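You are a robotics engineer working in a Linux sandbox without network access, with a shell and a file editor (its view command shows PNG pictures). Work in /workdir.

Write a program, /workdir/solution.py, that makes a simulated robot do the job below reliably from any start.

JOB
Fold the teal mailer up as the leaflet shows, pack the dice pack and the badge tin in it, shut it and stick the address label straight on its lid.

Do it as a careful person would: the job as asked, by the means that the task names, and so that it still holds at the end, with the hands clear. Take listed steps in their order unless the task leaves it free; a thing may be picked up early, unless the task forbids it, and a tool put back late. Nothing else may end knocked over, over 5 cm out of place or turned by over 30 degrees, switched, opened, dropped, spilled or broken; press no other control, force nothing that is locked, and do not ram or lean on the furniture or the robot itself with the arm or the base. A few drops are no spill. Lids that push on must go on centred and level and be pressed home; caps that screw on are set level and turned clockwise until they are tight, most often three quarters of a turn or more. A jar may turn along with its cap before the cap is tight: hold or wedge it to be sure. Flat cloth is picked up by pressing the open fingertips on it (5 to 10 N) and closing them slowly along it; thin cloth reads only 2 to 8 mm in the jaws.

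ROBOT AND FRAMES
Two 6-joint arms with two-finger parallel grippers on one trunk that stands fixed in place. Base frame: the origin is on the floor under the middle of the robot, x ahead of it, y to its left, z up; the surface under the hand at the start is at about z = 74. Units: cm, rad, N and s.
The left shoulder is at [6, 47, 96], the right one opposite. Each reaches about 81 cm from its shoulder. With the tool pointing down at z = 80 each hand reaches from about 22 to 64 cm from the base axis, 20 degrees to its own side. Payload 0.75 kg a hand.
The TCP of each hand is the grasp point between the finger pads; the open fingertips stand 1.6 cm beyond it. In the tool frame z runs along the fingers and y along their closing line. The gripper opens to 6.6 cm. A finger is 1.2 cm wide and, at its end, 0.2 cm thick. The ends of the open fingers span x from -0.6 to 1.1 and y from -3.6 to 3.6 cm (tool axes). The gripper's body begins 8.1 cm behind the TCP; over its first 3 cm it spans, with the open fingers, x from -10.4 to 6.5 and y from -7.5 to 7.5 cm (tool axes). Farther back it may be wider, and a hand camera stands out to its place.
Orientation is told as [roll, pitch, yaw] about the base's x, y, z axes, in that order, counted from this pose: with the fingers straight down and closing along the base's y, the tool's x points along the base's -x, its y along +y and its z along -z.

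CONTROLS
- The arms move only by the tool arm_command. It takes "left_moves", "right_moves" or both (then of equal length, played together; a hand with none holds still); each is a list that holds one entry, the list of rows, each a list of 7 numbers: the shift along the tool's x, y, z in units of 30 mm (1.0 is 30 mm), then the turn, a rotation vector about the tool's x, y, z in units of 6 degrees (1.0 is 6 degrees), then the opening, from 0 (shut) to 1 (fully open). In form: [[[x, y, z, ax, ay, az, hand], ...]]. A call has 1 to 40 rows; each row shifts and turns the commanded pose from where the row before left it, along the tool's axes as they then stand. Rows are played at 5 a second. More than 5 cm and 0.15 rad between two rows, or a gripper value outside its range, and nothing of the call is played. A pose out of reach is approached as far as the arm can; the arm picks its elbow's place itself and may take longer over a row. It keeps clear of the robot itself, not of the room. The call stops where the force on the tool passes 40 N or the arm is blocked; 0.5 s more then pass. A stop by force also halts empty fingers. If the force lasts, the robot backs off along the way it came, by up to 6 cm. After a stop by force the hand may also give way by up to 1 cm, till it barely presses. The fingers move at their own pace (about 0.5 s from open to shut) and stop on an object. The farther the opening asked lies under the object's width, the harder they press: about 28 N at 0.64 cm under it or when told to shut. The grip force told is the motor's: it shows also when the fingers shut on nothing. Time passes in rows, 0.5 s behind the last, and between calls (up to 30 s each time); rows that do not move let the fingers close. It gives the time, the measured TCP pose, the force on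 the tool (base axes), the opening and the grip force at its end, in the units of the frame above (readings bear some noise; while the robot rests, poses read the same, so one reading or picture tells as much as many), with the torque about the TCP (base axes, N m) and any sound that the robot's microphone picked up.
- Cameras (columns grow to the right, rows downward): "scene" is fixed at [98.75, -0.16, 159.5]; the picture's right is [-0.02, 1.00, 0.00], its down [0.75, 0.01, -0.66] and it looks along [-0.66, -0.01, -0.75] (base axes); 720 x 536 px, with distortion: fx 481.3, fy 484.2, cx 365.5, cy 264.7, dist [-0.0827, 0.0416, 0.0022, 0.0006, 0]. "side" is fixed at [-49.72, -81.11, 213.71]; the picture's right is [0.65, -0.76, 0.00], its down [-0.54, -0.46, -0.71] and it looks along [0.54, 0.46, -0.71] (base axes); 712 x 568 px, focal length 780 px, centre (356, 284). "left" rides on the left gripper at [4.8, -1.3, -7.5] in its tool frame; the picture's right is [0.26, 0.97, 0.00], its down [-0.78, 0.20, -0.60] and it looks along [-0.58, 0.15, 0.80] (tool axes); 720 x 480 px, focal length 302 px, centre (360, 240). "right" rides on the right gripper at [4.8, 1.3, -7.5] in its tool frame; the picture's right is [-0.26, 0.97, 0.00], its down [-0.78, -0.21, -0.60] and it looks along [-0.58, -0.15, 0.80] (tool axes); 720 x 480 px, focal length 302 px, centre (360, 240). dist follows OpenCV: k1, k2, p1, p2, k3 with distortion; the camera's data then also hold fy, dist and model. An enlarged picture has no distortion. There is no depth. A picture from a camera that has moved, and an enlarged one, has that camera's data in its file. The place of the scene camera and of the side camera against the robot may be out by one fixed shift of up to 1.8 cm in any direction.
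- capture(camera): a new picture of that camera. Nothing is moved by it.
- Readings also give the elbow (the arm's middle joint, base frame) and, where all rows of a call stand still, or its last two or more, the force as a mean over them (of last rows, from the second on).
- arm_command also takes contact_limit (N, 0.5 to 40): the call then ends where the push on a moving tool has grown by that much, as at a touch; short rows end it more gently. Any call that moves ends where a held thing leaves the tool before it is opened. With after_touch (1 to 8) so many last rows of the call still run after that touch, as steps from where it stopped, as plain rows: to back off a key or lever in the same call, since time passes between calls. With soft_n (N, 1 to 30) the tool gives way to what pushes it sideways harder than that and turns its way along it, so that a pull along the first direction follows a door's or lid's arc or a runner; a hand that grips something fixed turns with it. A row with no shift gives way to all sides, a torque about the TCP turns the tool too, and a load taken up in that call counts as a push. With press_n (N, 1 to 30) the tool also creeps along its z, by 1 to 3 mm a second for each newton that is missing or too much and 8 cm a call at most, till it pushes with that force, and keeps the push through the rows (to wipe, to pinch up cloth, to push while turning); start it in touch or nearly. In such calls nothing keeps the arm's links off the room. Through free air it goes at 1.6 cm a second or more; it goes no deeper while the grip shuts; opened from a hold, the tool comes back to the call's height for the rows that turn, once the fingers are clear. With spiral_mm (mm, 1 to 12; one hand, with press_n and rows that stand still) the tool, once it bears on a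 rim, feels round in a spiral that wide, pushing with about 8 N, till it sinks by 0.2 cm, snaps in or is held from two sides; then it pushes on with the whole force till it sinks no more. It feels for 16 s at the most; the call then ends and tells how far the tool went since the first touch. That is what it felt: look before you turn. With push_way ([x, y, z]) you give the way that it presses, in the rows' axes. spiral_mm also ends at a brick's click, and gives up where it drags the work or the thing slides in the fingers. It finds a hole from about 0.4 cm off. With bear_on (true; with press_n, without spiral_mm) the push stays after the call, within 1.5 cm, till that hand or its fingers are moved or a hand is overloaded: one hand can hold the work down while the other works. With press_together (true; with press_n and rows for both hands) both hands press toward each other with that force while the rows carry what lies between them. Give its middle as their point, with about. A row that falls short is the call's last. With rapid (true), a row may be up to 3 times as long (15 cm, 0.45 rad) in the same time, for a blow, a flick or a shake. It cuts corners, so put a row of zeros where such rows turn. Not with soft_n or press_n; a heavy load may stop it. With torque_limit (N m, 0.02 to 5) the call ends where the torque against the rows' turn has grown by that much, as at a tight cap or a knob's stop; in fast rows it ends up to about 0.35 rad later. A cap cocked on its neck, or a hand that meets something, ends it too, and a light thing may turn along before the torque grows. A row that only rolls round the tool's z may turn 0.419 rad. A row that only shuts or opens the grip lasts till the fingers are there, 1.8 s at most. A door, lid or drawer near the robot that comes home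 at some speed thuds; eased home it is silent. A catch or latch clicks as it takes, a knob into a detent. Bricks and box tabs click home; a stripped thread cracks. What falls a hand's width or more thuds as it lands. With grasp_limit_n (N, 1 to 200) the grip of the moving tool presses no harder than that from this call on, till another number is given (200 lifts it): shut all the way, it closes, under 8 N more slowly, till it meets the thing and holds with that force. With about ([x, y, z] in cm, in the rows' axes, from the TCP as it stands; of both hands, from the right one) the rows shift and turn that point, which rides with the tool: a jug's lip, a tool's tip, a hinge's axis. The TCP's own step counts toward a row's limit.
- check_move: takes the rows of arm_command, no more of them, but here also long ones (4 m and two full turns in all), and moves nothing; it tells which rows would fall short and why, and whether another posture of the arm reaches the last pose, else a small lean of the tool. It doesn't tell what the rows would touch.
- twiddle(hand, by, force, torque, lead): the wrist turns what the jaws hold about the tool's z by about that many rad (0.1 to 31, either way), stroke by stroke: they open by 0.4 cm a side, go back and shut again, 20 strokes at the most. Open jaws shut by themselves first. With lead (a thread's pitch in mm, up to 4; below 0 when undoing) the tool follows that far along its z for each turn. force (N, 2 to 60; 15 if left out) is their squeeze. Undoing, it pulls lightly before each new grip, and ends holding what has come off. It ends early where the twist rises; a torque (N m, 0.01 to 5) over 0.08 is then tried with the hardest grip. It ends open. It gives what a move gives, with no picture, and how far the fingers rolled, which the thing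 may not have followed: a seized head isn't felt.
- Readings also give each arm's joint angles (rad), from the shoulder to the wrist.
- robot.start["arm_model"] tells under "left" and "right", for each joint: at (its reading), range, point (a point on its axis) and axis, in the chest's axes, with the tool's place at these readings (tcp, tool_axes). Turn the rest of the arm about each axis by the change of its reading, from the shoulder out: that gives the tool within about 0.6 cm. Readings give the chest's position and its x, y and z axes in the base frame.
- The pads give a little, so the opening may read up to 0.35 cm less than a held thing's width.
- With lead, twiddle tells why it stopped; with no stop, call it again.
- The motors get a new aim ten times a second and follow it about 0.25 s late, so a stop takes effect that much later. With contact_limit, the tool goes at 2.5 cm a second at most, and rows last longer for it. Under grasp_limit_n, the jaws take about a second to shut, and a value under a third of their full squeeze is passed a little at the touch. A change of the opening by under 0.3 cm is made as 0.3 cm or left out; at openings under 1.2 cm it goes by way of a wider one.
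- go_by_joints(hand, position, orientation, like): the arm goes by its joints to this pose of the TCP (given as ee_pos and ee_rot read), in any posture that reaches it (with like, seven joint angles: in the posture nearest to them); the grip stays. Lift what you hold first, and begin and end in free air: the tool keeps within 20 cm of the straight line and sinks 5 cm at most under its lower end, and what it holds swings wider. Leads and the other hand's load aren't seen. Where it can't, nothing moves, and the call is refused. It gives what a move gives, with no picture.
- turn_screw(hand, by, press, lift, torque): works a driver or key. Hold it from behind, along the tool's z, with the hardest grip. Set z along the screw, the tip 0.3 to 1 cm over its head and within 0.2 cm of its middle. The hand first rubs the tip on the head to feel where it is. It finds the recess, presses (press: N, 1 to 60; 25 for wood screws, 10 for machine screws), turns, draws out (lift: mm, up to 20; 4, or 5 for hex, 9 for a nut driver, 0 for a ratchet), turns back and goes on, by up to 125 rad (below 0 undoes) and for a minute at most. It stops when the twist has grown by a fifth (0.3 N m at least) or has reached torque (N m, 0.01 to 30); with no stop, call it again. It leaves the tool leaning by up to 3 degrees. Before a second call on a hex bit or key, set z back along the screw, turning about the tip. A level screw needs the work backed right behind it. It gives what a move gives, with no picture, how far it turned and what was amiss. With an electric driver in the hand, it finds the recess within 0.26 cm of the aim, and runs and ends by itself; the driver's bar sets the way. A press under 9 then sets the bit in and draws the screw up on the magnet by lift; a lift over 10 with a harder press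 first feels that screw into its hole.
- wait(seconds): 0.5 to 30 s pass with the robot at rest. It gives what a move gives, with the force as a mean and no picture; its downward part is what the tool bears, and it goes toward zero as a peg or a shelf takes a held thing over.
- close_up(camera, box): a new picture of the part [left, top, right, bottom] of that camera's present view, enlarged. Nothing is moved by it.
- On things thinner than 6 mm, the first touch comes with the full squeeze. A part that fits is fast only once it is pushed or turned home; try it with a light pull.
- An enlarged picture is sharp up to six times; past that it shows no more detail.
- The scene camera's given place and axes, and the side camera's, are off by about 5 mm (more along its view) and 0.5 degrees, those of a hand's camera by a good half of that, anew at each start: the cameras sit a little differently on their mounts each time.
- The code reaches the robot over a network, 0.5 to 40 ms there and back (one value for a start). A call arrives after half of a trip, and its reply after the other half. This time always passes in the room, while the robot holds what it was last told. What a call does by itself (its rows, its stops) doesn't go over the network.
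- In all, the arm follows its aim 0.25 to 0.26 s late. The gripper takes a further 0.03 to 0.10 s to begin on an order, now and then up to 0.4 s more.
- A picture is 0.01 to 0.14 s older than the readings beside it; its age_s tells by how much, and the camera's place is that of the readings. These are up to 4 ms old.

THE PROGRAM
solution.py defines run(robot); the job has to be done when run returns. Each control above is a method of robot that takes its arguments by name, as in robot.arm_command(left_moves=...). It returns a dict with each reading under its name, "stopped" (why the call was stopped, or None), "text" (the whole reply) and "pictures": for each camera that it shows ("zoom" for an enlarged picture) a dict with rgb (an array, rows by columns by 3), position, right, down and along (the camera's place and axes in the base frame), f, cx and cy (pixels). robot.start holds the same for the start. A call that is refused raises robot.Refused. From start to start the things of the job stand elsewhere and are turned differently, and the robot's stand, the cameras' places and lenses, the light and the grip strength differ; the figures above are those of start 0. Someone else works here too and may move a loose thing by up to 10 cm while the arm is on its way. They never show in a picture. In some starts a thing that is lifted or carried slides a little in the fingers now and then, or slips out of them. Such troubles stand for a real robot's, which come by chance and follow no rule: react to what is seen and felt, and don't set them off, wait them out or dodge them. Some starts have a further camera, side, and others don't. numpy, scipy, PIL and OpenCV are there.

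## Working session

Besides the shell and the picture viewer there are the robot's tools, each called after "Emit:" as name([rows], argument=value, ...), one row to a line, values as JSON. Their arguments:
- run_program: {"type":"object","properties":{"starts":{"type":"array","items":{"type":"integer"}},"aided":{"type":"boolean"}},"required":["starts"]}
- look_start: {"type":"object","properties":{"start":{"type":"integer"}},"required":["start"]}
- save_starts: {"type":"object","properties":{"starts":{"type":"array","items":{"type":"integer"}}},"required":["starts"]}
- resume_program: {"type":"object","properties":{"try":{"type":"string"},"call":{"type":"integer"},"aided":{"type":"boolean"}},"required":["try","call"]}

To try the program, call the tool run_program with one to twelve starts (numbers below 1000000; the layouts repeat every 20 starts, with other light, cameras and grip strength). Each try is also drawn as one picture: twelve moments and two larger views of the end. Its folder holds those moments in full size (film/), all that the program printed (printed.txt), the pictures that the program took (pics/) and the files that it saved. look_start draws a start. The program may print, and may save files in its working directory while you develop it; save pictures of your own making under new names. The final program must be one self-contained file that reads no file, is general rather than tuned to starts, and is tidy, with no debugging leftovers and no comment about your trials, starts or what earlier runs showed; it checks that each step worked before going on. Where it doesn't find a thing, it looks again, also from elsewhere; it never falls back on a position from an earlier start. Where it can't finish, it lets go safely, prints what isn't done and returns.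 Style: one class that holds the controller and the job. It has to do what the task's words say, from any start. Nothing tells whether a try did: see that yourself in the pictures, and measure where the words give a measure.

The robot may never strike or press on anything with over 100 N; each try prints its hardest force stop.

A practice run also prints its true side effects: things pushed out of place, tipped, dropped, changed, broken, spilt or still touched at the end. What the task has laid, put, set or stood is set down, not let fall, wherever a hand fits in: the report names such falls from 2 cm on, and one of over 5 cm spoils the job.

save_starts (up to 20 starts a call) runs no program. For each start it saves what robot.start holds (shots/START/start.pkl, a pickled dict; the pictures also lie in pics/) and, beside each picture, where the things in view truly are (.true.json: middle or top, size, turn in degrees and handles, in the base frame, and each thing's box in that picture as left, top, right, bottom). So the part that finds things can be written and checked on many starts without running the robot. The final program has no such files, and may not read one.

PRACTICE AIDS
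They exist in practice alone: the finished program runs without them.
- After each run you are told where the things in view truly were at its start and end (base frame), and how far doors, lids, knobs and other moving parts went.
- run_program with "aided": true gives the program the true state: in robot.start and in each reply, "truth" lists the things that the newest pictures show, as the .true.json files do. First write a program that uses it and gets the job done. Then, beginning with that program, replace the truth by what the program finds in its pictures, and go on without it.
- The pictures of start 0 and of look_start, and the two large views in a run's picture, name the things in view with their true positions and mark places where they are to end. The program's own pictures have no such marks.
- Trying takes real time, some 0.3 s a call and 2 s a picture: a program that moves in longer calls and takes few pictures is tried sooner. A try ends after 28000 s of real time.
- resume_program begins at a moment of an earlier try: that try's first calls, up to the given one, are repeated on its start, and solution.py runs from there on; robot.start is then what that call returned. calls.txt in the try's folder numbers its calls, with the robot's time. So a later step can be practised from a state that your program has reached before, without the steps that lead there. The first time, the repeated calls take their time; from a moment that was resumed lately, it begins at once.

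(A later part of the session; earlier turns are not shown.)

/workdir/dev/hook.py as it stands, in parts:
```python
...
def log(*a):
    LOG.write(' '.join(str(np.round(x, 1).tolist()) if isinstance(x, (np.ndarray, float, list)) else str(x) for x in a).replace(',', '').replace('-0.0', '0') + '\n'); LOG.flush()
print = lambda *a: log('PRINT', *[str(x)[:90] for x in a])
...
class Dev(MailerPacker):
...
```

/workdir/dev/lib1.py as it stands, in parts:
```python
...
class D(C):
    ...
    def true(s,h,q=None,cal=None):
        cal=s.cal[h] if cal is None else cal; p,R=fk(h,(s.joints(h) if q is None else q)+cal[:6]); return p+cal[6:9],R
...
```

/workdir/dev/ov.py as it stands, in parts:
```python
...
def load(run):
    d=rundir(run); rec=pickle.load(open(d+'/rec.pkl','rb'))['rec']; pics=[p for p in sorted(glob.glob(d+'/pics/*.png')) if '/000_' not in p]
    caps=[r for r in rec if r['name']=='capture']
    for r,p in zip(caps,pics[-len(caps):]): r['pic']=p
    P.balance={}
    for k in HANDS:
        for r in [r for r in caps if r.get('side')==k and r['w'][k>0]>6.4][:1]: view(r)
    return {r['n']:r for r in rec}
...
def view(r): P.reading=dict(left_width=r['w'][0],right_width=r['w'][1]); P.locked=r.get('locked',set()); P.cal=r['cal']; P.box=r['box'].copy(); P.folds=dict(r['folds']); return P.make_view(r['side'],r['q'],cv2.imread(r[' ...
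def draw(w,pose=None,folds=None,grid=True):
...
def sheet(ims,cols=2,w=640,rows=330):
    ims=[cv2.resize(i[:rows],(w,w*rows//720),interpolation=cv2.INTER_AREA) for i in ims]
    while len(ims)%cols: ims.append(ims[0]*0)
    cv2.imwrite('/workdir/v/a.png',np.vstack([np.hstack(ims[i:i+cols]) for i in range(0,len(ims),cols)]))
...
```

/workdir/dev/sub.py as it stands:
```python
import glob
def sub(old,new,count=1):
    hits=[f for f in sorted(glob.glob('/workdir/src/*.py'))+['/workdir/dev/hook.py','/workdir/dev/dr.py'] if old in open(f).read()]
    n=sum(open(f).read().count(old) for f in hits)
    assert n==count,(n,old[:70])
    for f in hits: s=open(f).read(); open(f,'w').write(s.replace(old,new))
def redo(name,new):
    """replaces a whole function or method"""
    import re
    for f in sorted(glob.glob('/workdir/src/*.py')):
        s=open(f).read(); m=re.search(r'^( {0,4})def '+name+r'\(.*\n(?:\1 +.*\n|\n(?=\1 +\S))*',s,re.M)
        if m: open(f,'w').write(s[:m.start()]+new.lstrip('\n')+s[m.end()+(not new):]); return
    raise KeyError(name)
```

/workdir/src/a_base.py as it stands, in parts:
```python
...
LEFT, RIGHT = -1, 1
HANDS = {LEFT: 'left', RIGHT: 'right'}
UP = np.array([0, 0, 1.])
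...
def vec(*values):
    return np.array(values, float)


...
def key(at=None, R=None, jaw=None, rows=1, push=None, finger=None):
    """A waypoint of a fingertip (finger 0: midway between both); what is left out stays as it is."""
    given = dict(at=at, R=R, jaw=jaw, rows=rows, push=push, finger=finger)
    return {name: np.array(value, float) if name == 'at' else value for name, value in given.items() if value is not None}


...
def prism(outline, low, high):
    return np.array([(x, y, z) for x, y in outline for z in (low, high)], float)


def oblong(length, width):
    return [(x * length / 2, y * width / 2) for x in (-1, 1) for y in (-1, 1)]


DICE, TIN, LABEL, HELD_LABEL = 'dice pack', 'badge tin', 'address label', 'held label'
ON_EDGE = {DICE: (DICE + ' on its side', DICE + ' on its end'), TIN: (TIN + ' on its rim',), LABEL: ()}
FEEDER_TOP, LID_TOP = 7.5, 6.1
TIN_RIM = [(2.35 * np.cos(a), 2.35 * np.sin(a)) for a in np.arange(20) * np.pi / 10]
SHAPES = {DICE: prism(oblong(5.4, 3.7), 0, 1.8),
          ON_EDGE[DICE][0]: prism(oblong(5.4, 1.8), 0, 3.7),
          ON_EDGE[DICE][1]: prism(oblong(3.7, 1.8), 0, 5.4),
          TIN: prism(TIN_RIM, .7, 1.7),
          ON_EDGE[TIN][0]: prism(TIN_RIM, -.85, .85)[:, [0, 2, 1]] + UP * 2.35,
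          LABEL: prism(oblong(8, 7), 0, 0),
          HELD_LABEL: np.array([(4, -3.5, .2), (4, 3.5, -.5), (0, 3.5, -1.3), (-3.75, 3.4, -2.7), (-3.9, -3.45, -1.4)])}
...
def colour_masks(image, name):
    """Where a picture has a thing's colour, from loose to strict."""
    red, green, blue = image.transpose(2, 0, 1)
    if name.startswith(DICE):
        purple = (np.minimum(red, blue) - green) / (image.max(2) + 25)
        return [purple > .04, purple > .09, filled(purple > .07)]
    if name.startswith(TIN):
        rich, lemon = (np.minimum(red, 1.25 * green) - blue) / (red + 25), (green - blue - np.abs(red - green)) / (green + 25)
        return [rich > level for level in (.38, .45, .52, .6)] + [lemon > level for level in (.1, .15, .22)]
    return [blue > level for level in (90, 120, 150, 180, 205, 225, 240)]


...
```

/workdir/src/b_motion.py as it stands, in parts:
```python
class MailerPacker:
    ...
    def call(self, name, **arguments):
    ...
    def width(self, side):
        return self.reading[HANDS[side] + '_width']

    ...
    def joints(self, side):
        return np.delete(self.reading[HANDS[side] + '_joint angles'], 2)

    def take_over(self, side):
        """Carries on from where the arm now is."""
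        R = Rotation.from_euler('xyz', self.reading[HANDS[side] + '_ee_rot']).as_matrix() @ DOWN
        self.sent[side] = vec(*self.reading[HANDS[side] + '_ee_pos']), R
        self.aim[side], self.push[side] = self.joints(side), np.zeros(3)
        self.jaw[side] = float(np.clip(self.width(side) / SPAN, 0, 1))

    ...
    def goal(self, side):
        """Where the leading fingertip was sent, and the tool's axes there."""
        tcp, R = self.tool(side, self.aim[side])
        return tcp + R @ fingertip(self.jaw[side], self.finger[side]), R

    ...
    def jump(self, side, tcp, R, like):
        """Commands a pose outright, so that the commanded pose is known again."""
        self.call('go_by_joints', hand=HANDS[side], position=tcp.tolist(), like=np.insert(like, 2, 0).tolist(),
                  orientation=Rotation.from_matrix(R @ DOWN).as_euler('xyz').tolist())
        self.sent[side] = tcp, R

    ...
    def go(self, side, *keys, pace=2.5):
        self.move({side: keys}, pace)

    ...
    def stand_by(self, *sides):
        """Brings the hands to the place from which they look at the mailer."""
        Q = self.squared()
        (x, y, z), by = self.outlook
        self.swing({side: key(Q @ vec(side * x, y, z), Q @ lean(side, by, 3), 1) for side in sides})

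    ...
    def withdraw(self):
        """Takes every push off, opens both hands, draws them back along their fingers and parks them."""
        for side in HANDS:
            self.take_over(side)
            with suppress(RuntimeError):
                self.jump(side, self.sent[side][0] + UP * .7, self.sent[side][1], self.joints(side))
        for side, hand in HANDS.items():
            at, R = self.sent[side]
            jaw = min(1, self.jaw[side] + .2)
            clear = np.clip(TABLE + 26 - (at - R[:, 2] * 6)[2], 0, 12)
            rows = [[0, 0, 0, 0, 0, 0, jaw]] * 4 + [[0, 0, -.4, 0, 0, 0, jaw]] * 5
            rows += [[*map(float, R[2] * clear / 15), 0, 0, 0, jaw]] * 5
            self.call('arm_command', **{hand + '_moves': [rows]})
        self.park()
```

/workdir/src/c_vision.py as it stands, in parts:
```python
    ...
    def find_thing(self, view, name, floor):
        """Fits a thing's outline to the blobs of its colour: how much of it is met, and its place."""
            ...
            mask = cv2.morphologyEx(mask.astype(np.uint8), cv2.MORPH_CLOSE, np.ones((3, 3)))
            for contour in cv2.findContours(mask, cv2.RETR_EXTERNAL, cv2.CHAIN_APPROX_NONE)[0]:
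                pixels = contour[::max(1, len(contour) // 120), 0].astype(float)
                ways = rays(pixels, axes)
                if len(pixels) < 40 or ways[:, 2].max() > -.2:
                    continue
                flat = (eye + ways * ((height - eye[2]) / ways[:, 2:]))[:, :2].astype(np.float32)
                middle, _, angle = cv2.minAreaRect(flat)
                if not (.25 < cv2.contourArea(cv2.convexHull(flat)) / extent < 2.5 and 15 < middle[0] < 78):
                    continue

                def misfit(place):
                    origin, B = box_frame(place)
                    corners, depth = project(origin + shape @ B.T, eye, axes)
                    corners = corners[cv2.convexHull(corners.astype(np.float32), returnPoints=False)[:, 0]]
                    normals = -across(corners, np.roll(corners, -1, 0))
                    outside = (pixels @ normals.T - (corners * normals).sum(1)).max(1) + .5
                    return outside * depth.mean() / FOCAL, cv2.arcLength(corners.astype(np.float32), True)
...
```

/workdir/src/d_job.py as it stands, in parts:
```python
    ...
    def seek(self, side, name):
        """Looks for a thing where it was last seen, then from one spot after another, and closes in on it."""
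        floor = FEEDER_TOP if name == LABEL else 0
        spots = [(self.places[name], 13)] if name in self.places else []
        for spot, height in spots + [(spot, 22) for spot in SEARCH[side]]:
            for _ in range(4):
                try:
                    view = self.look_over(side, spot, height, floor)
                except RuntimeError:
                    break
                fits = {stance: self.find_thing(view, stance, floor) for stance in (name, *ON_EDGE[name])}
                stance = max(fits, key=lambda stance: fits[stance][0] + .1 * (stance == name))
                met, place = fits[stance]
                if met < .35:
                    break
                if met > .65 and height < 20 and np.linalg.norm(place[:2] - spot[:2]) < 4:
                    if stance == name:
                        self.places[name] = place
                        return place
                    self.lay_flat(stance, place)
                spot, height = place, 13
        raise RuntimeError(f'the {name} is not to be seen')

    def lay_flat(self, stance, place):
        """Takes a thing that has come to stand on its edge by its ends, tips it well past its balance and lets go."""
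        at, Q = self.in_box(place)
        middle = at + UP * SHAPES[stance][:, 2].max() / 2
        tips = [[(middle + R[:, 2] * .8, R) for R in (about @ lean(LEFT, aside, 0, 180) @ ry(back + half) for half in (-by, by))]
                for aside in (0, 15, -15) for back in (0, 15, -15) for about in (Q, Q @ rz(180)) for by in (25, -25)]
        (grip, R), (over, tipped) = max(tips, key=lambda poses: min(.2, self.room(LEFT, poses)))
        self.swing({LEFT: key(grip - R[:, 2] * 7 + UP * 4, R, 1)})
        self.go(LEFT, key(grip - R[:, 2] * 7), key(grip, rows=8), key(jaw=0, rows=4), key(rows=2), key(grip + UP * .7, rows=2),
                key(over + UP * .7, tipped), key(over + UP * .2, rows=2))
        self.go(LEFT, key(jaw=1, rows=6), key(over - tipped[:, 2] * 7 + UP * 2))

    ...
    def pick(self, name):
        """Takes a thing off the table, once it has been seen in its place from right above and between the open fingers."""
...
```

Emit:
run_program(starts=[6,4,9], aided=true)

```text
start 6: the program ran to its end; ended at 234 s after 103 calls; force stops 1, the hardest at 59 N; side effects: none; picture: runs/141_start6/film.png
truly, at the start (base frame, cm): teal mailer middle [32.2, -1.2, 74.1], turned -113.0 degrees; dice pack middle [42.4, 33.5, 74.9], turned 9.0 degrees; teal mailer inside top [32.5, -1.3, 74.3], turned -113.0 degrees; badge tin middle [57.3, 32.7, 74.8], turned -35.0 degrees; address label middle [37.5, -49.5, 81.5], turned -79.0 degrees; teal mailer right back ear middle [35.2, -14.9, 74.1], turned to 0.0 degrees (shut 90.0, open 0.0); teal mailer right outer wall middle [27.3, -12.5, 74.1], turned to -0.0 degrees (shut 90.0, open 0.0); teal mailer back wall middle [39.8, -4.5, 74.1], turned to -0.0 degrees (shut 90.0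, open 0.0); teal mailer right wall top middle [26.0, -15.5, 74.1], turned to 0.0 degrees (shut 90.0, open 0.0); teal mailer right lid wing middle [43.3, -17.3, 74.1], turned to 0.0 degrees (shut 90.0, open 0.0); teal mailer right inner wall middle [24.7, -18.4, 74.1], turned to 0.0 degrees (shut 90.0, open 0.0); teal mailer lid middle [47.3, -7.7, 74.1], turned to -0.0 degrees (shut 90.0, open 0.0); teal mailer right front ear middle [20.1, -8.3, 74.1], turned to -0.0 degrees (shut 90.0, open 0.0); teal mailer front wall middle [24.5, 2.1, 74.1], turned to 0.0 degrees (shut 90.0, open 0.0); teal mailer left front ear middle [29.1, 12.5, 74.1], turned to -0.0 degrees (shut 90.0, open 0.0); teal mailer left outer wall middle [37.0, 10.1, 74.1], turned to -0.0 degrees (shut 90.0, open 0.0)
truly, at the end (base frame, cm): teal mailer middle [32.2, -1.2, 74.1], turned -113.0 degrees; dice pack middle [43.9, 33.4, 74.9], turned 8.0 degrees; teal mailer inside top [32.5, -1.3, 74.3], turned -113.0 degrees; badge tin middle [57.1, 32.4, 76.3], turned -24.0 degrees; address label middle [37.5, -49.5, 81.5], turned -79.0 degrees; teal mailer right inner wall middle [24.7, -18.4, 74.1], turned to 0.0 degrees (shut 90.0, open 0.0); teal mailer right back ear middle [35.2, -14.9, 74.1], turned to 0.0 degrees (shut 90.0, open 0.0); teal mailer left inner wall middle [39.6, 16.1, 74.1], turned to 0.0 degrees (shut 90.0, open 0.0); teal mailer right wall top middle [26.0, -15.5, 74.1], turned to 0.0 degrees (shut 90.0, open 0.0); teal mailer left front ear middle [29.1, 12.5, 74.1], turned to -0.0 degrees (shut 90.0, open 0.0); teal mailer left wall top middle [38.4, 13.1, 74.1], turned to 0.0 degrees (shut 90.0, open 0.0); teal mailer right lid wing middle [43.3, -17.3, 74.1], turned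 to 0.0 degrees (shut 90.0, open 0.0); teal mailer right outer wall middle [27.3, -12.5, 74.1], turned to -0.0 degrees (shut 90.0, open 0.0); teal mailer left outer wall middle [37.0, 10.1, 74.1], turned to -0.0 degrees (shut 90.0, open 0.0); label feeder middle [42.2, -48.6, 77.7], turned -79.0 degrees; teal mailer right front ear middle [20.1, -8.3, 74.1], turned to -0.0 degrees (shut 90.0, open 0.0)
truly, parts that move: teal mailer right back ear turns from 90 (shut) to 0 (open) degrees: 0 at the start, 0 to 0 on the way, 0 at the end; teal mailer right outer wall turns from 90 (shut) to 0 (open) degrees: -0 at the start, -0 to -0 on the way, -0 at the end; teal mailer back wall turns from 90 (shut) to 0 (open) degrees: -0 at the start, -0 to -0 on the way, -0 at the end; teal mailer right wall top turns from 90 (shut) to 0 (open) degrees: 0 at the start, 0 to 0 on the way, 0 at the end; teal mailer right lid wing turns from 90 (shut) to 0 (open) degrees: 0 at the start, 0 to 0 on the way, 0 at the end; teal mailer right inner wall turns from 90 (shut) to 0 (open) degrees: 0 at the start, 0 to 0 on the way, 0 at the end; teal mailer lid turns from 90 (shut) to 0 (open) degrees: -0 at the start, -0 to -0 on the way, -0 at the end; teal mailer right front ear turns from 90 (shut) to 0 (open) degrees: -0 at the start, -0 to -0 on the way, -0 at the end

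start 4: the program ran to its end; ended at 74 s after 38 calls; force stops 0; side effects: none; picture: runs/141_start4/film.png
truly, at the start (base frame, cm): teal mailer middle [28.6, -1.1, 74.1], turned -97.0 degrees; dice pack middle [24.8, 27.8, 74.9], turned 49.0 degrees; teal mailer inside top [29.0, -1.1, 74.3], turned -97.0 degrees; badge tin middle [40.3, 39.6, 74.8], turned -103.0 degrees; address label middle [55.6, -47.4, 81.5], turned -110.0 degrees; teal mailer right back ear middle [35.4, -13.4, 74.1], turned to 0.0 degrees (shut 90.0, open 0.0); teal mailer right outer wall middle [27.1, -13.3, 74.1], turned to -0.0 degrees (shut 90.0, open 0.0); teal mailer back wall middle [36.9, -2.1, 74.1], turned to -0.0 degrees (shut 90.0, open 0.0); teal mailer right wall top middle [26.8, -16.6, 74.1], turned to 0.0 degrees (shut 90.0, open 0.0); teal mailer right lid wing middle [43.9, -13.3, 74.1], turned to 0.0 degrees (shut 90.0, open 0.0); teal mailer left inner wall middle [30.8, 17.6, 74.1], turned to 0.0 degrees (shut 90.0, open 0.0); teal mailer left wall top middle [30.4, 14.4, 74.1], turned to 0.0 degrees (shut 90.0, open 0.0); teal mailer left back ear middle [38.1, 9.2, 74.1], turned to 0.0 degrees (shut 90.0, open 0.0); teal mailer right inner wall middle [26.4, -19.8, 74.1], turned to 0.0 degrees (shut 90.0, open 0.0); teal mailer left outer wall middle [30.1, 11.1, 74.1], turned to -0.0 degrees (shut 90.0, open 0.0); teal mailer lid middle [45.0, -3.1, 74.1], turned to -0.0 degrees (shut 90.0, open 0.0)
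truly, at the end (base frame, cm): teal mailer middle [28.6, -1.1, 74.1], turned -97.0 degrees; dice pack middle [24.8, 27.8, 74.9], turned 49.0 degrees; teal mailer inside top [29.0, -1.1, 74.3], turned -97.0 degrees; badge tin middle [40.3, 39.6, 74.8], turned -103.0 degrees; address label middle [55.6, -47.4, 81.5], turned -110.0 degrees; teal mailer left inner wall middle [30.8, 17.6, 74.1], turned to 0.0 degrees (shut 90.0, open 0.0); teal mailer right inner wall middle [26.4, -19.8, 74.1], turned to 0.0 degrees (shut 90.0, open 0.0); teal mailer left wall top middle [30.4, 14.4, 74.1], turned to 0.0 degrees (shut 90.0, open 0.0); teal mailer right wall top middle [26.8, -16.6, 74.1], turned to 0.0 degrees (shut 90.0, open 0.0); teal mailer right back ear middle [35.4, -13.4, 74.1], turned to 0.0 degrees (shut 90.0, open 0.0); teal mailer left outer wall middle [30.1, 11.1, 74.1], turned to -0.0 degrees (shut 90.0, open 0.0); teal mailer right outer wall middle [27.1, -13.3, 74.1], turned to -0.0 degrees (shut 90.0, open 0.0); teal mailer left back ear middle [38.1, 9.2, 74.1], turned to 0.0 degrees (shut 90.0, open 0.0); teal mailer left front ear middle [21.8, 11.2, 74.1], turned to -0.0 degrees (shut 90.0, open 0.0); teal mailer right lid wing middle [43.9, -13.3, 74.1], turned to 0.0 degrees (shut 90.0, open 0.0); teal mailer right front ear middle [19.1, -11.4, 74.1], turned to -0.0 degrees (shut 90.0, open 0.0)
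truly, parts that move: teal mailer right back ear turns from 90 (shut) to 0 (open) degrees: 0 at the start, 0 to 0 on the way, 0 at the end; teal mailer right outer wall turns from 90 (shut) to 0 (open) degrees: -0 at the start, -0 to -0 on the way, -0 at the end; teal mailer back wall turns from 90 (shut) to 0 (open) degrees: -0 at the start, -0 to -0 on the way, -0 at the end; teal mailer right wall top turns from 90 (shut) to 0 (open) degrees: 0 at the start, 0 to 0 on the way, 0 at the end; teal mailer right lid wing turns from 90 (shut) to 0 (open) degrees: 0 at the start, 0 to 0 on the way, 0 at the end; teal mailer left inner wall turns from 90 (shut) to 0 (open) degrees: 0 at the start, 0 to 0 on the way, 0 at the end; teal mailer left wall top turns from 90 (shut) to 0 (open) degrees: 0 at the start, 0 to 0 on the way, 0 at the end; teal mailer left back ear turns from 90 (shut) to 0 (open) degrees: 0 at the start, 0 to 0 on the way, 0 at the end

start 9: the program ran to its end; ended at 72 s after 35 calls; force stops 0; side effects: dice pack was let fall 5 cm into its place; picture: runs/141_start9/film.png
truly, at the start (base frame, cm): teal mailer middle [26.7, 5.5, 74.1], turned -69.0 degrees; dice pack middle [58.9, 33.6, 74.9], turned 150.0 degrees; teal mailer inside top [27.1, 5.6, 74.3], turned -69.0 degrees; badge tin middle [47.9, 32.9, 74.8], turned -176.0 degrees; address label middle [58.4, -42.9, 81.5], turned -69.0 degrees; teal mailer right outer wall middle [31.2, -6.0, 74.1], turned to -0.0 degrees (shut 90.0, open 0.0); teal mailer right wall top middle [32.3, -9.1, 74.1], turned to 0.0 degrees (shut 90.0, open 0.0); teal mailer right front ear middle [23.2, -8.1, 74.1], turned to -0.0 degrees (shut 90.0, open 0.0); teal mailer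 left lid wing middle [38.4, 21.1, 74.1], turned to 0.0 degrees (shut 90.0, open 0.0); teal mailer left back ear middle [30.2, 19.0, 74.1], turned to 0.0 degrees (shut 90.0, open 0.0); teal mailer right inner wall middle [33.5, -12.1, 74.1], turned to 0.0 degrees (shut 90.0, open 0.0); teal mailer right back ear middle [38.5, -2.1, 74.1], turned to 0.0 degrees (shut 90.0, open 0.0); teal mailer front wall middle [18.9, 2.4, 74.1], turned to 0.0 degrees (shut 90.0, open 0.0); teal mailer left wall top middle [21.0, 20.0, 74.1], turned to 0.0 degrees (shut 90.0, open 0.0); teal mailer left outer wall middle [22.2, 16.9, 74.1], turned to -0.0 degrees (shut 90.0, open 0.0); teal mailer left inner wall middle [19.9, 23.0, 74.1], turned to 0.0 degrees (shut 90.0, open 0.0)
truly, at the end (base frame, cm): teal mailer middle [26.7, 5.5, 74.1], turned -69.0 degrees; dice pack middle [58.6, 33.7, 74.9], turned 150.0 degrees; teal mailer inside top [27.1, 5.6, 74.3], turned -69.0 degrees; badge tin middle [47.9, 32.9, 74.8], turned -176.0 degrees; address label middle [58.4, -42.9, 81.5], turned -69.0 degrees; teal mailer left back ear middle [30.2, 19.0, 74.1], turned to 0.0 degrees (shut 90.0, open 0.0); teal mailer left lid wing middle [38.4, 21.1, 74.1], turned to 0.0 degrees (shut 90.0, open 0.0); teal mailer left inner wall middle [19.9, 23.0, 74.1], turned to 0.0 degrees (shut 90.0, open 0.0); teal mailer left wall top middle [21.0, 20.0, 74.1], turned to 0.0 degrees (shut 90.0, open 0.0); teal mailer left outer wall middle [22.2, 16.9, 74.1], turned to -0.0 degrees (shut 90.0, open 0.0); teal mailer right inner wall middle [33.5, -12.1, 74.1], turned to 0.0 degrees (shut 90.0, open 0.0); teal mailer right wall top middle [32.3, -9.1, 74.1], turned to 0.0 degrees (shut 90.0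, open 0.0); teal mailer back wall middle [34.5, 8.5, 74.1], turned to -0.0 degrees (shut 90.0, open 0.0); teal mailer lid middle [42.1, 11.5, 74.1], turned to -0.0 degrees (shut 90.0, open 0.0); teal mailer right front ear middle [23.2, -8.1, 74.1], turned to -0.0 degrees (shut 90.0, open 0.0); teal mailer right outer wall middle [31.2, -6.0, 74.1], turned to -0.0 degrees (shut 90.0, open 0.0)
truly, parts that move: teal mailer right outer wall turns from 90 (shut) to 0 (open) degrees: -0 at the start, -0 to -0 on the way, -0 at the end; teal mailer right wall top turns from 90 (shut) to 0 (open) degrees: 0 at the start, 0 to 0 on the way, 0 at the end; teal mailer right front ear turns from 90 (shut) to 0 (open) degrees: -0 at the start, -0 to -0 on the way, -0 at the end; teal mailer left lid wing turns from 90 (shut) to 0 (open) degrees: 0 at the start, 0 to 0 on the way, 0 at the end; teal mailer left back ear turns from 90 (shut) to 0 (open) degrees: 0 at the start, 0 to 0 on the way, 0 at the end; teal mailer right inner wall turns from 90 (shut) to 0 (open) degrees: 0 at the start, 0 to 0 on the way, 0 at the end; teal mailer right back ear turns from 90 (shut) to 0 (open) degrees: 0 at the start, 0 to 0 on the way, 0 at the end; teal mailer front wall turns from 90 (shut) to 0 (open) degrees: 0 at the start, 0 to 0 on the way, 0 at the end
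```

```bash
cd /workdir && for s in 6 4 9; do echo "--- $s"; cut -c1-100 runs/141_start$s/log.txt | head -70 | paste -sd'|'; done
```

```text
--- 6
== 0 finding the mailer @0 t=0 cpu=0|19 cal agree 0.85 edges [125 164 208 189 78 124 93 152 174 141] box [32.3 -1.3 -112.8] gauge [0.1 -0|22 calibrate [0.1 0.3 0.1] 417 94 3 ||== 1 making room @22 t=40 cpu=11|24   pack met 0.91 [-0.2 0.2 0.3]|24   side met 0.45 [42.3 33.8 18.3]|24   end met 0.45 [41.4 34.1 20.1]|26   pack met 0.96 [-0.1 0.1 0.1]|26   side met 0.40 [41.5 33.7 27.5]|26   end met 0.47 [40.8 33.9 27.1]|room 0.2|STOOD dice pack [42.8 33.4 76.7]|33   pack met 0.49 [1.1 -0.4 15.0]|33   side met 0.46 [43.7 33.9 98.7]|33   end met 0.89 [42.7 33.4 98.6]|38   pack met 0.96 [-0.2 0.1 0.6]|38   side met 0.40 [43.0 33.7 26.8]|38   end met 0.48 [42.1 33.8 27.8]|41   pack met 0.99 [-0.2 0.1 0.9]|43   pack met 1.00 [-0.2 0.0 0.8]|PICKED 3.6|END dice pack [43.9 33.4 74.9]|51   tin met 0.81 [-0.2 0.4 0.0]|51   rim met 0.49 [55.6 33.4 113.7]|53   tin met 0.96 [-0.2 0.4 0.0]|53   rim met 0.72 [56.4 33.0 79.9]|room 0.1|STOOD badge tin [57.1 32.4 76.3]|60   tin met 0.29 [16.9 19.1 0.0]|60   rim met 0.46 [72.0 49.0 29.6]|62   tin met 0.00 |62   rim met 0.37 [76.8 28.4 172.0]|63 STOP row 3 (left hand): the force on the tool passed its limit at 59  swing<look_over<seek|65   tin met 0.40 [-29.0 51.5 0.0]|65   rim met 0.43 [28.1 82.0 37.5]|67   tin met 0.56 [-35.7 69.5 0.0]|67   rim met 0.72 [21.3 100.9 7.0]|69   tin met 0.63 [-10.0 152.7 0.0]|69   rim met 0.52 [21.0 102.6 6.4]|71   tin met 0.26 [-20.1 30.1 0.0]|71   rim met 0.49 [33.1 67.0 103.4]|73   tin met 0.34 [-21.3 70.1 0.0]|73   rim met 0.35 [28.2 91.2 79.8]|75   tin met 0.29 [-4.3 62.3 0.0]|75   rim met 0.43 [56.4 32.9 162.6]|77   tin met 0.29 [-4.4 32.2 0.0]|77   rim met 0.61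 [38.5 61.3 -5.7]|79   tin met 0.45 [15.6 93.1 0.0]|79   rim met 0.37 [22.1 130.9 91.2]|81   tin met 0.53 [-35.5 52.1 0.0]|81   rim met 0.60 [22.6 83.1 16.0]|83   tin met 0.41 [-25.0 105.4 0.0]|83   rim met 0.44 [29.5 133.6 78.7]|85   tin met 0.39 [-17.6 68.0 0.0]|85   rim met 0.41 [37.4 98.1 72.4]|87   tin met 0.44 [-19.2 115.7 0.0]|87   rim met 0.47 [31.1 154.9 83.1]|89   tin met 0.44 [-27.7 18.7 0.0]|89   rim met 0.73 [25.8 44.0 90.6]|91   tin met 0.71 [-34.8 36.3 0.0]|91   rim met 0.78 [21.1 67.4 128.9]|93   tin met 0.46 [15.6 108.2 0.0]|93   rim met 0.56 [26.5 135.1 78.0]|95   tin met 0.26 [-2.5 31.3 0.0]|95   rim met 0.48 [74.4 57.9 37.1]|97   tin met 0.43 [-6.4 74.4 0.0]|97   rim met 0.45 [50.4 102.9 93.1]|PRINT Not done: making room (the badge tin is not to be seen).|END 103 t 234.2
--- 4
== 0 finding the mailer @0 t=0 cpu=0|19 cal agree 0.91 edges [142 158 175 143 137 103 133 103 209 146] box [28.5 -1.3 -97.6] gauge [-0.1 |22 calibrate [-0.1 0.0 0.1] 419 96 2 ||== 1 making room @22 t=41 cpu=11|24   pack met 0.00 |24   side met 0.00 |24   end met 0.00 |26   pack met 0.00 |26   side met 0.00 |26   end met 0.00 |28   pack met 0.97 [0.3 -0.2 -0.1]|28   side met 0.57 [24.3 28.1 47.5]|28   end met 0.00 |30   pack met 0.98 [0.3 -0.1 -0.5]|30   side met 0.58 [24.3 28.0 48.3]|30   end met 0.47 [23.5 28.2 49.3]|room -0.6|PRINT Not done: making room (the arm stopped: out of reach).|END 38 t 74.0
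--- 9
== 0 finding the mailer @0 t=0 cpu=0|20 cal agree 0.94 edges [180 130 170 180 120 81 138 88 105 163] box [26.7 5.4 -68.8] gauge [0.0 -0.1|23 calibrate [0.0 0.0 0.1] 342 95 1 ||== 1 making room @23 t=42 cpu=10|25   pack met 0.73 [0.3 0.0 2.4]|25   side met 0.47 [59.1 33.3 140.3]|25   end met 0.00 |27   pack met 0.96 [0.2 -0.1 0.6]|27   side met 0.40 [58.1 33.6 132.5]|27   end met 0.48 [57.6 33.6 125.2]|room -inf|PRINT Not done: making room (the left hand cannot reach [-13.8  40.7   7.4]).|END 35 t 72.3
```

```bash
cd /workdir && cat > /tmp/t2.py <<'E'
import sys; sys.path.insert(0,'/workdir/dev')
from ov import *
R=load('141_start6')
ims=[]
for n in (53,60,62,75):
    w=view(R[n]); ims.append(draw(w))
sheet(ims,2,640,480)
E
python3 /tmp/t2.py
```

```text
(no output)
```

View /workdir/v/a.png

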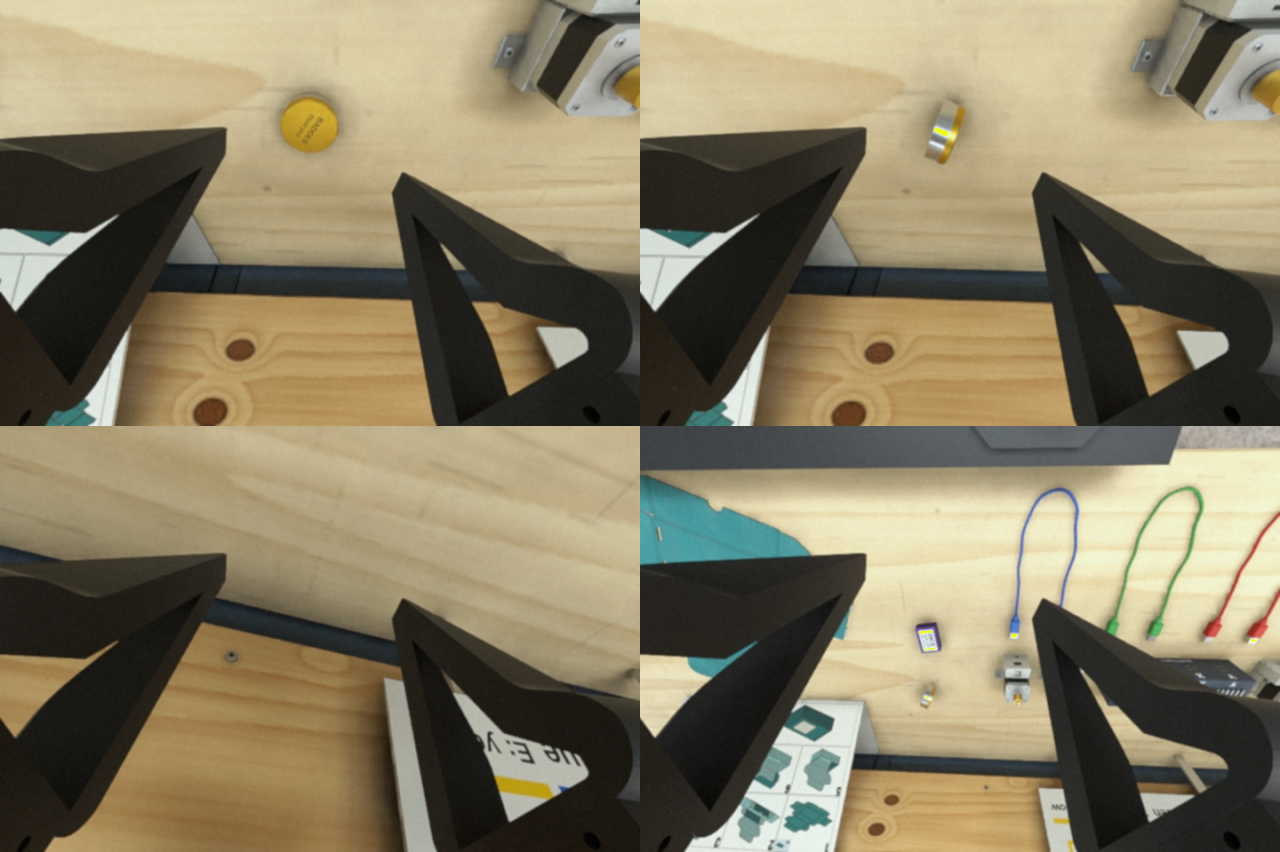

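```bash
cd /workdir && python3 - <<'E'
import glob,json,numpy as np
L={}
for f in glob.glob('shots/*/pics/*scene*.true.json')+glob.glob('shots/*/*scene*.true.json'):
    d=json.load(open(f)); d=d if isinstance(d,list) else d.get('things',d)
    for t in d:
        if t['name'] in ('dice pack','badge tin','address label'): L.setdefault(t['name'],[]).append(t.get('centre',t.get('middle')))
for k,v in L.items(): v=np.array(v); print(k,len(v),v.min(0),v.max(0))
E
```

```text
dice pack 100 [24.8 22.6 74.9] [65.1 47.5 74.9]
badge tin 100 [32.8 22.4 74.8] [64.3 44.3 74.8]
address label 100 [ 33.  -58.3  81.5] [ 58.4 -32.9  81.5]
```

```bash
cd /workdir && python3 - <<'E'
import sys; sys.path.insert(0,'dev')
from sub import *
sub('''ON_EDGE = {DICE: (DICE + ' on its side', DICE + ' on its end'), TIN: (TIN + ' on its rim',), LABEL: ()}
''','''ON_SIDE, ON_END = DICE + ' on its side', DICE + ' on its end'
''')
sub('''          ON_EDGE[DICE][0]: prism(oblong(5.4, 1.8), 0, 3.7),
          ON_EDGE[DICE][1]: prism(oblong(3.7, 1.8), 0, 5.4),
          TIN: prism(TIN_RIM, .7, 1.7),
          ON_EDGE[TIN][0]: prism(TIN_RIM, -.85, .85)[:, [0, 2, 1]] + UP * 2.35,
''','''          ON_SIDE: prism(oblong(5.4, 1.8), 0, 3.7),
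          ON_END: prism(oblong(3.7, 1.8), 0, 5.4),
          TIN: prism([(2.35 * np.cos(a), 2.35 * np.sin(a)) for a in np.arange(20) * np.pi / 10], .7, 1.7),
''')
sub('''TIN_RIM = [(2.35 * np.cos(a), 2.35 * np.sin(a)) for a in np.arange(20) * np.pi / 10]
''','')
sub("    if name.startswith(TIN):\n","    if name == TIN:\n")
sub('''                fits = {stance: self.find_thing(view, stance, floor) for stance in (name, *ON_EDGE[name])}
''','''                fits = {stance: self.find_thing(view, stance, floor) for stance in SHAPES if stance.startswith(name)}
''')
sub('''                if not (.25 < cv2.contourArea(cv2.convexHull(flat)) / extent < 2.5 and 15 < middle[0] < 78):
''','''                on_table = 15 < middle[0] < 70 and abs(middle[1]) < 70
                if not (on_table and .25 < cv2.contourArea(cv2.convexHull(flat)) / extent < 2.5):
''')
sub('"""Takes a thing that has come to stand on its edge by its ends, tips it well past its balance and lets go."""',
    '"""Takes a dice pack that has come to stand on edge, tips it well past its balance and lets go."""')
sub('''        """Takes every push off, opens both hands, draws them back along their fingers and parks them."""
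        for side in HANDS:
            self.take_over(side)
            with suppress(RuntimeError):
                self.jump(side, self.sent[side][0] + UP * .7, self.sent[side][1], self.joints(side))
''','''        """Takes every push off, sets down what is carried, opens both hands, draws them back and parks them."""
        carrying = self.jaw[LEFT] < .05 and self.width(LEFT) > 1.3
        for side in HANDS:
            self.take_over(side)
            with suppress(RuntimeError):
                self.jump(side, self.sent[side][0] + UP * .7, self.sent[side][1], self.joints(side))
        if carrying:
            self.call('arm_command', left_moves=[[[0] * 7] * 30], press_n=2, push_way=(-self.sent[LEFT][1][2]).tolist())
            self.take_over(LEFT)
''')
E
cat > dev/xdrop.py <<'E'

def _room(s):
    for name in (DICE, TIN):
        s.pick(name); at = s.goal(LEFT)[0]; s.go(LEFT, key(at + UP * 2))
        s.withdraw(); log('AFTER', [(r['name'], np.round(r['tip'][0], 1), np.round(r['F'][0])) for r in s.rec[-7:-2]])
        s.seek(LEFT, name); s.stand_by(*HANDS)
Dev.make_room = _room
E
X=xdrop dev/mk 0 1 && echo ok
```

```text
ok
```

Emit:
run_program(starts=[9,4], aided=true)

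```text
start 9: the program ran to its end; ended at 83 s after 42 calls; force stops 0; side effects: none; picture: runs/142_start9/film.png
truly, at the start (base frame, cm): teal mailer middle [26.7, 5.5, 74.1], turned -69.0 degrees; dice pack middle [58.9, 33.6, 74.9], turned 150.0 degrees; teal mailer inside top [27.1, 5.6, 74.3], turned -69.0 degrees; badge tin middle [47.9, 32.9, 74.8], turned -176.0 degrees; address label middle [58.4, -42.9, 81.5], turned -69.0 degrees; teal mailer right outer wall middle [31.2, -6.0, 74.1], turned to -0.0 degrees (shut 90.0, open 0.0); teal mailer right wall top middle [32.3, -9.1, 74.1], turned to 0.0 degrees (shut 90.0, open 0.0); teal mailer right front ear middle [23.2, -8.1, 74.1], turned to -0.0 degrees (shut 90.0, open 0.0); teal mailer left lid wing middle [38.4, 21.1, 74.1], turned to 0.0 degrees (shut 90.0, open 0.0); teal mailer left back ear middle [30.2, 19.0, 74.1], turned to 0.0 degrees (shut 90.0, open 0.0); teal mailer right inner wall middle [33.5, -12.1, 74.1], turned to 0.0 degrees (shut 90.0, open 0.0); teal mailer right back ear middle [38.5, -2.1, 74.1], turned to 0.0 degrees (shut 90.0, open 0.0); teal mailer front wall middle [18.9, 2.4, 74.1], turned to 0.0 degrees (shut 90.0, open 0.0); teal mailer left wall top middle [21.0, 20.0, 74.1], turned to 0.0 degrees (shut 90.0, open 0.0); teal mailer left outer wall middle [22.2, 16.9, 74.1], turned to -0.0 degrees (shut 90.0, open 0.0); teal mailer left inner wall middle [19.9, 23.0, 74.1], turned to 0.0 degrees (shut 90.0, open 0.0)
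truly, at the end (base frame, cm): teal mailer middle [26.7, 5.5, 74.1], turned -69.0 degrees; dice pack middle [58.6, 33.5, 74.9], turned 150.0 degrees; teal mailer inside top [27.1, 5.6, 74.3], turned -69.0 degrees; badge tin middle [47.9, 32.9, 74.8], turned -176.0 degrees; address label middle [58.4, -42.9, 81.5], turned -69.0 degrees; teal mailer left back ear middle [30.2, 19.0, 74.1], turned to 0.0 degrees (shut 90.0, open 0.0); teal mailer left lid wing middle [38.4, 21.1, 74.1], turned to 0.0 degrees (shut 90.0, open 0.0); teal mailer left wall top middle [21.0, 20.0, 74.1], turned to 0.0 degrees (shut 90.0, open 0.0); teal mailer left inner wall middle [19.9, 23.0, 74.1], turned to 0.0 degrees (shut 90.0, open 0.0); teal mailer left outer wall middle [22.2, 16.9, 74.1], turned to -0.0 degrees (shut 90.0, open 0.0); teal mailer right inner wall middle [33.5, -12.1, 74.1], turned to 0.0 degrees (shut 90.0, open 0.0); teal mailer right wall top middle [32.3, -9.1, 74.1], turned to 0.0 degrees (shut 90.0, open 0.0); teal mailer lid middle [42.1, 11.5, 74.1], turned to -0.0 degrees (shut 90.0, open 0.0); teal mailer back wall middle [34.5, 8.5, 74.1], turned to -0.0 degrees (shut 90.0, open 0.0); teal mailer right front ear middle [23.2, -8.1, 74.1], turned to -0.0 degrees (shut 90.0, open 0.0); teal mailer right outer wall middle [31.2, -6.0, 74.1], turned to -0.0 degrees (shut 90.0, open 0.0)
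truly, parts that move: teal mailer right outer wall turns from 90 (shut) to 0 (open) degrees: -0 at the start, -0 to -0 on the way, -0 at the end; teal mailer right wall top turns from 90 (shut) to 0 (open) degrees: 0 at the start, 0 to 0 on the way, 0 at the end; teal mailer right front ear turns from 90 (shut) to 0 (open) degrees: -0 at the start, -0 to -0 on the way, -0 at the end; teal mailer left lid wing turns from 90 (shut) to 0 (open) degrees: 0 at the start, 0 to 0 on the way, 0 at the end; teal mailer left back ear turns from 90 (shut) to 0 (open) degrees: 0 at the start, 0 to 0 on the way, 0 at the end; teal mailer right inner wall turns from 90 (shut) to 0 (open) degrees: 0 at the start, 0 to 0 on the way, 0 at the end; teal mailer right back ear turns from 90 (shut) to 0 (open) degrees: 0 at the start, 0 to 0 on the way, 0 at the end; teal mailer front wall turns from 90 (shut) to 0 (open) degrees: 0 at the start, 0 to 0 on the way, 0 at the end

start 4: the program ran to its end; ended at 80 s after 45 calls; force stops 0; side effects: dice pack was let fall 4 cm into its place; picture: runs/142_start4/film.png
truly, at the start (base frame, cm): teal mailer middle [28.6, -1.1, 74.1], turned -97.0 degrees; dice pack middle [24.8, 27.8, 74.9], turned 49.0 degrees; teal mailer inside top [29.0, -1.1, 74.3], turned -97.0 degrees; badge tin middle [40.3, 39.6, 74.8], turned -103.0 degrees; address label middle [55.6, -47.4, 81.5], turned -110.0 degrees; teal mailer right back ear middle [35.4, -13.4, 74.1], turned to 0.0 degrees (shut 90.0, open 0.0); teal mailer right outer wall middle [27.1, -13.3, 74.1], turned to -0.0 degrees (shut 90.0, open 0.0); teal mailer back wall middle [36.9, -2.1, 74.1], turned to -0.0 degrees (shut 90.0, open 0.0); teal mailer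 right wall top middle [26.8, -16.6, 74.1], turned to 0.0 degrees (shut 90.0, open 0.0); teal mailer right lid wing middle [43.9, -13.3, 74.1], turned to 0.0 degrees (shut 90.0, open 0.0); teal mailer left inner wall middle [30.8, 17.6, 74.1], turned to 0.0 degrees (shut 90.0, open 0.0); teal mailer left wall top middle [30.4, 14.4, 74.1], turned to 0.0 degrees (shut 90.0, open 0.0); teal mailer left back ear middle [38.1, 9.2, 74.1], turned to 0.0 degrees (shut 90.0, open 0.0); teal mailer right inner wall middle [26.4, -19.8, 74.1], turned to 0.0 degrees (shut 90.0, open 0.0); teal mailer left outer wall middle [30.1, 11.1, 74.1], turned to -0.0 degrees (shut 90.0, open 0.0); teal mailer lid middle [45.0, -3.1, 74.1], turned to -0.0 degrees (shut 90.0, open 0.0)
truly, at the end (base frame, cm): teal mailer middle [28.6, -1.1, 74.1], turned -97.0 degrees; dice pack middle [24.6, 27.9, 74.9], turned 48.0 degrees; teal mailer inside top [29.0, -1.1, 74.3], turned -97.0 degrees; badge tin middle [40.3, 39.6, 74.8], turned -103.0 degrees; address label middle [55.6, -47.4, 81.5], turned -110.0 degrees; teal mailer left inner wall middle [30.8, 17.6, 74.1], turned to 0.0 degrees (shut 90.0, open 0.0); teal mailer right inner wall middle [26.4, -19.8, 74.1], turned to 0.0 degrees (shut 90.0, open 0.0); teal mailer right wall top middle [26.8, -16.6, 74.1], turned to 0.0 degrees (shut 90.0, open 0.0); teal mailer left wall top middle [30.4, 14.4, 74.1], turned to 0.0 degrees (shut 90.0, open 0.0); teal mailer right back ear middle [35.4, -13.4, 74.1], turned to 0.0 degrees (shut 90.0, open 0.0); teal mailer right outer wall middle [27.1, -13.3, 74.1], turned to -0.0 degrees (shut 90.0, open 0.0); teal mailer left outer wall middle [30.1, 11.1, 74.1], turned to -0.0 degrees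 (shut 90.0, open 0.0); teal mailer right lid wing middle [43.9, -13.3, 74.1], turned to 0.0 degrees (shut 90.0, open 0.0); teal mailer left front ear middle [21.8, 11.2, 74.1], turned to -0.0 degrees (shut 90.0, open 0.0); teal mailer left back ear middle [38.1, 9.2, 74.1], turned to 0.0 degrees (shut 90.0, open 0.0); teal mailer right front ear middle [19.1, -11.4, 74.1], turned to -0.0 degrees (shut 90.0, open 0.0)
truly, parts that move: teal mailer right back ear turns from 90 (shut) to 0 (open) degrees: 0 at the start, 0 to 0 on the way, 0 at the end; teal mailer right outer wall turns from 90 (shut) to 0 (open) degrees: -0 at the start, -0 to -0 on the way, -0 at the end; teal mailer back wall turns from 90 (shut) to 0 (open) degrees: -0 at the start, -0 to -0 on the way, -0 at the end; teal mailer right wall top turns from 90 (shut) to 0 (open) degrees: 0 at the start, 0 to 0 on the way, 0 at the end; teal mailer right lid wing turns from 90 (shut) to 0 (open) degrees: 0 at the start, 0 to 0 on the way, 0 at the end; teal mailer left inner wall turns from 90 (shut) to 0 (open) degrees: 0 at the start, 0 to 0 on the way, 0 at the end; teal mailer left wall top turns from 90 (shut) to 0 (open) degrees: 0 at the start, 0 to 0 on the way, 0 at the end; teal mailer left back ear turns from 90 (shut) to 0 (open) degrees: 0 at the start, 0 to 0 on the way, 0 at the end
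```

```bash
cd /workdir && for s in 9 4; do echo "--- $s"; cut -c1-400 runs/142_start$s/log.txt | grep -v " met " | head -30 ; done; tail -12 runs/142_start4/calls.txt | cut -c1-200
```

```text
--- 9
== 0 finding the mailer @0 t=0 cpu=0
20 cal agree 0.92 edges [180 129 167 179 121 81 139 88 106 159] box [26.6 5.3 -69.0] gauge [-0.1 -0.2 0]
23 calibrate [-0.3 0.0 0.1] 348 96 1 |
== 1 making room @23 t=41 cpu=10
    return _wrapfunc(a 'round' decimals=decimals out=out)
    return _wrapit(obj method *args **kwds)
    conv = _array_converter(obj)
ValueError: setting an array element with a sequence. The requested array has an inhomogeneous shape after 2 dimensions. The detected shape was (5 3) + inhomogeneous part.

END 42 t 83.3
--- 4
== 0 finding the mailer @0 t=0 cpu=0
19 cal agree 0.91 edges [144 157 173 143 136 105 135 102 209 147] box [28.6 -1.5 -97.3] gauge [0 -0.4 -0.3]
22 calibrate [0 0.0 -0.2] 419 96 3 |
== 1 making room @22 t=39 cpu=9
    return _wrapfunc(a 'round' decimals=decimals out=out)
    return _wrapit(obj method *args **kwds)
    conv = _array_converter(obj)
ValueError: setting an array element with a sequence. The requested array has an inhomogeneous shape after 2 dimensions. The detected shape was (5 3) + inhomogeneous part.

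END 45 t 79.6
34 57.9 s arm_command
35 57.9 s capture
36 60.1 s arm_command
37 61.3 s arm_command
38 62.0 s arm_command
39 62.8 s go_by_joints
40 63.6 s go_by_joints
41 70.1 s arm_command
42 73.6 s arm_command
43 77.0 s arm_command
44 78.2 s go_by_joints
45 79.6 s go_by_joints
```

```bash
cd /workdir && python3 - <<'E'
import pickle,numpy as np
for s in (9,4):
    rec=pickle.load(open(f'runs/142_start{s}/rec.pkl','rb'))['rec']
    for r in rec[-9:]: print(r['n'],r['name'],r['where'][:20],round(r['t'],1),np.round(r['tip'][0],1),np.round(r['F'][0]),r['w'][0])
E
```

```text
34 arm_command pick<_room<_run_code 63.9 [-14.2  40.3   5.3] [ 0. -0. -9.] 3.57
35 arm_command _room<_run_code<_run 64.7 [-14.2  40.3   7.3] [ 0. -0. -8.] 3.57
36 go_by_joints jump<withdraw<withdr 65.4 [-14.3  40.1   7.2] [ 1. -0.  0.] 3.57
37 go_by_joints jump<withdraw<withdr 66.2 [-14.3  40.1   7.2] [-1. -0.  0.] 3.57
38 arm_command withdraw<withdraw<_r 72.7 [-14.3  40.1   2.5] [1. 1. 3.] 3.57
39 arm_command withdraw<withdraw<_r 76.2 [-16.4  38.2  18.1] [ 3. -1. -7.] 4.89
40 arm_command withdraw<withdraw<_r 79.5 [-16.4  38.3  18.3] [ 2.  0. -5.] 4.89
41 go_by_joints jump<park<withdraw 81.8 [-17.   12.5  24.5] [10. -6.  0.] 4.89
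42 go_by_joints jump<park<withdraw 83.3 [-17.1  12.5  24.6] [ 9. -6.  1.] 4.89
37 arm_command pick<_room<_run_code 61.3 [-28.1  -7.2   5.2] [  1.  -1. -10.] 3.6
38 arm_command _room<_run_code<_run 62.0 [-28.1  -7.3   7.1] [-1.  1. -9.] 3.6
39 go_by_joints jump<withdraw<withdr 62.8 [-28.2  -7.7   7.3] [ 4. -2. -7.] 3.6
40 go_by_joints jump<withdraw<withdr 63.6 [-28.2  -7.7   7.3] [ 3. -1. -8.] 3.6
41 arm_command withdraw<withdraw<_r 70.1 [-28.2  -7.4   5.9] [2. 1. 4.] 3.6
42 arm_command withdraw<withdraw<_r 73.6 [-30.4  -6.   22.4] [ 1. -1. -6.] 4.9
43 arm_command withdraw<withdraw<_r 77.0 [-30.4  -5.9  22.6] [ 1. -1. -6.] 4.9
44 go_by_joints jump<park<withdraw 78.2 [-27.3  -0.3  24.8] [-7.  7. -3.] 4.9
45 go_by_joints jump<park<withdraw 79.6 [-27.3  -0.2  24.8] [-6.  6. -3.] 4.9
```

```bash
cd /workdir && python3 - <<'E'
import sys; sys.path.insert(0,'dev')
from sub import *
sub("left_moves=[[[0] * 7] * 30], press_n=2,","left_moves=[[[0] * 7] * 40], press_n=8,")
E
cat > dev/xdrop.py <<'E'

def _room(s):
    for name in (DICE, TIN):
        s.pick(name); at = s.goal(LEFT)[0]; s.go(LEFT, key(at + UP * 3))
        s.withdraw()
        for r in s.rec[-6:-3]: log('AFTER', r['name'], r['tip'][0], vec(*r['F'][0]))
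        s.seek(LEFT, name); s.stand_by(*HANDS)
Dev.make_room = _room
E
X=xdrop dev/mk 0 1 && echo ok
```

```text
ok
```

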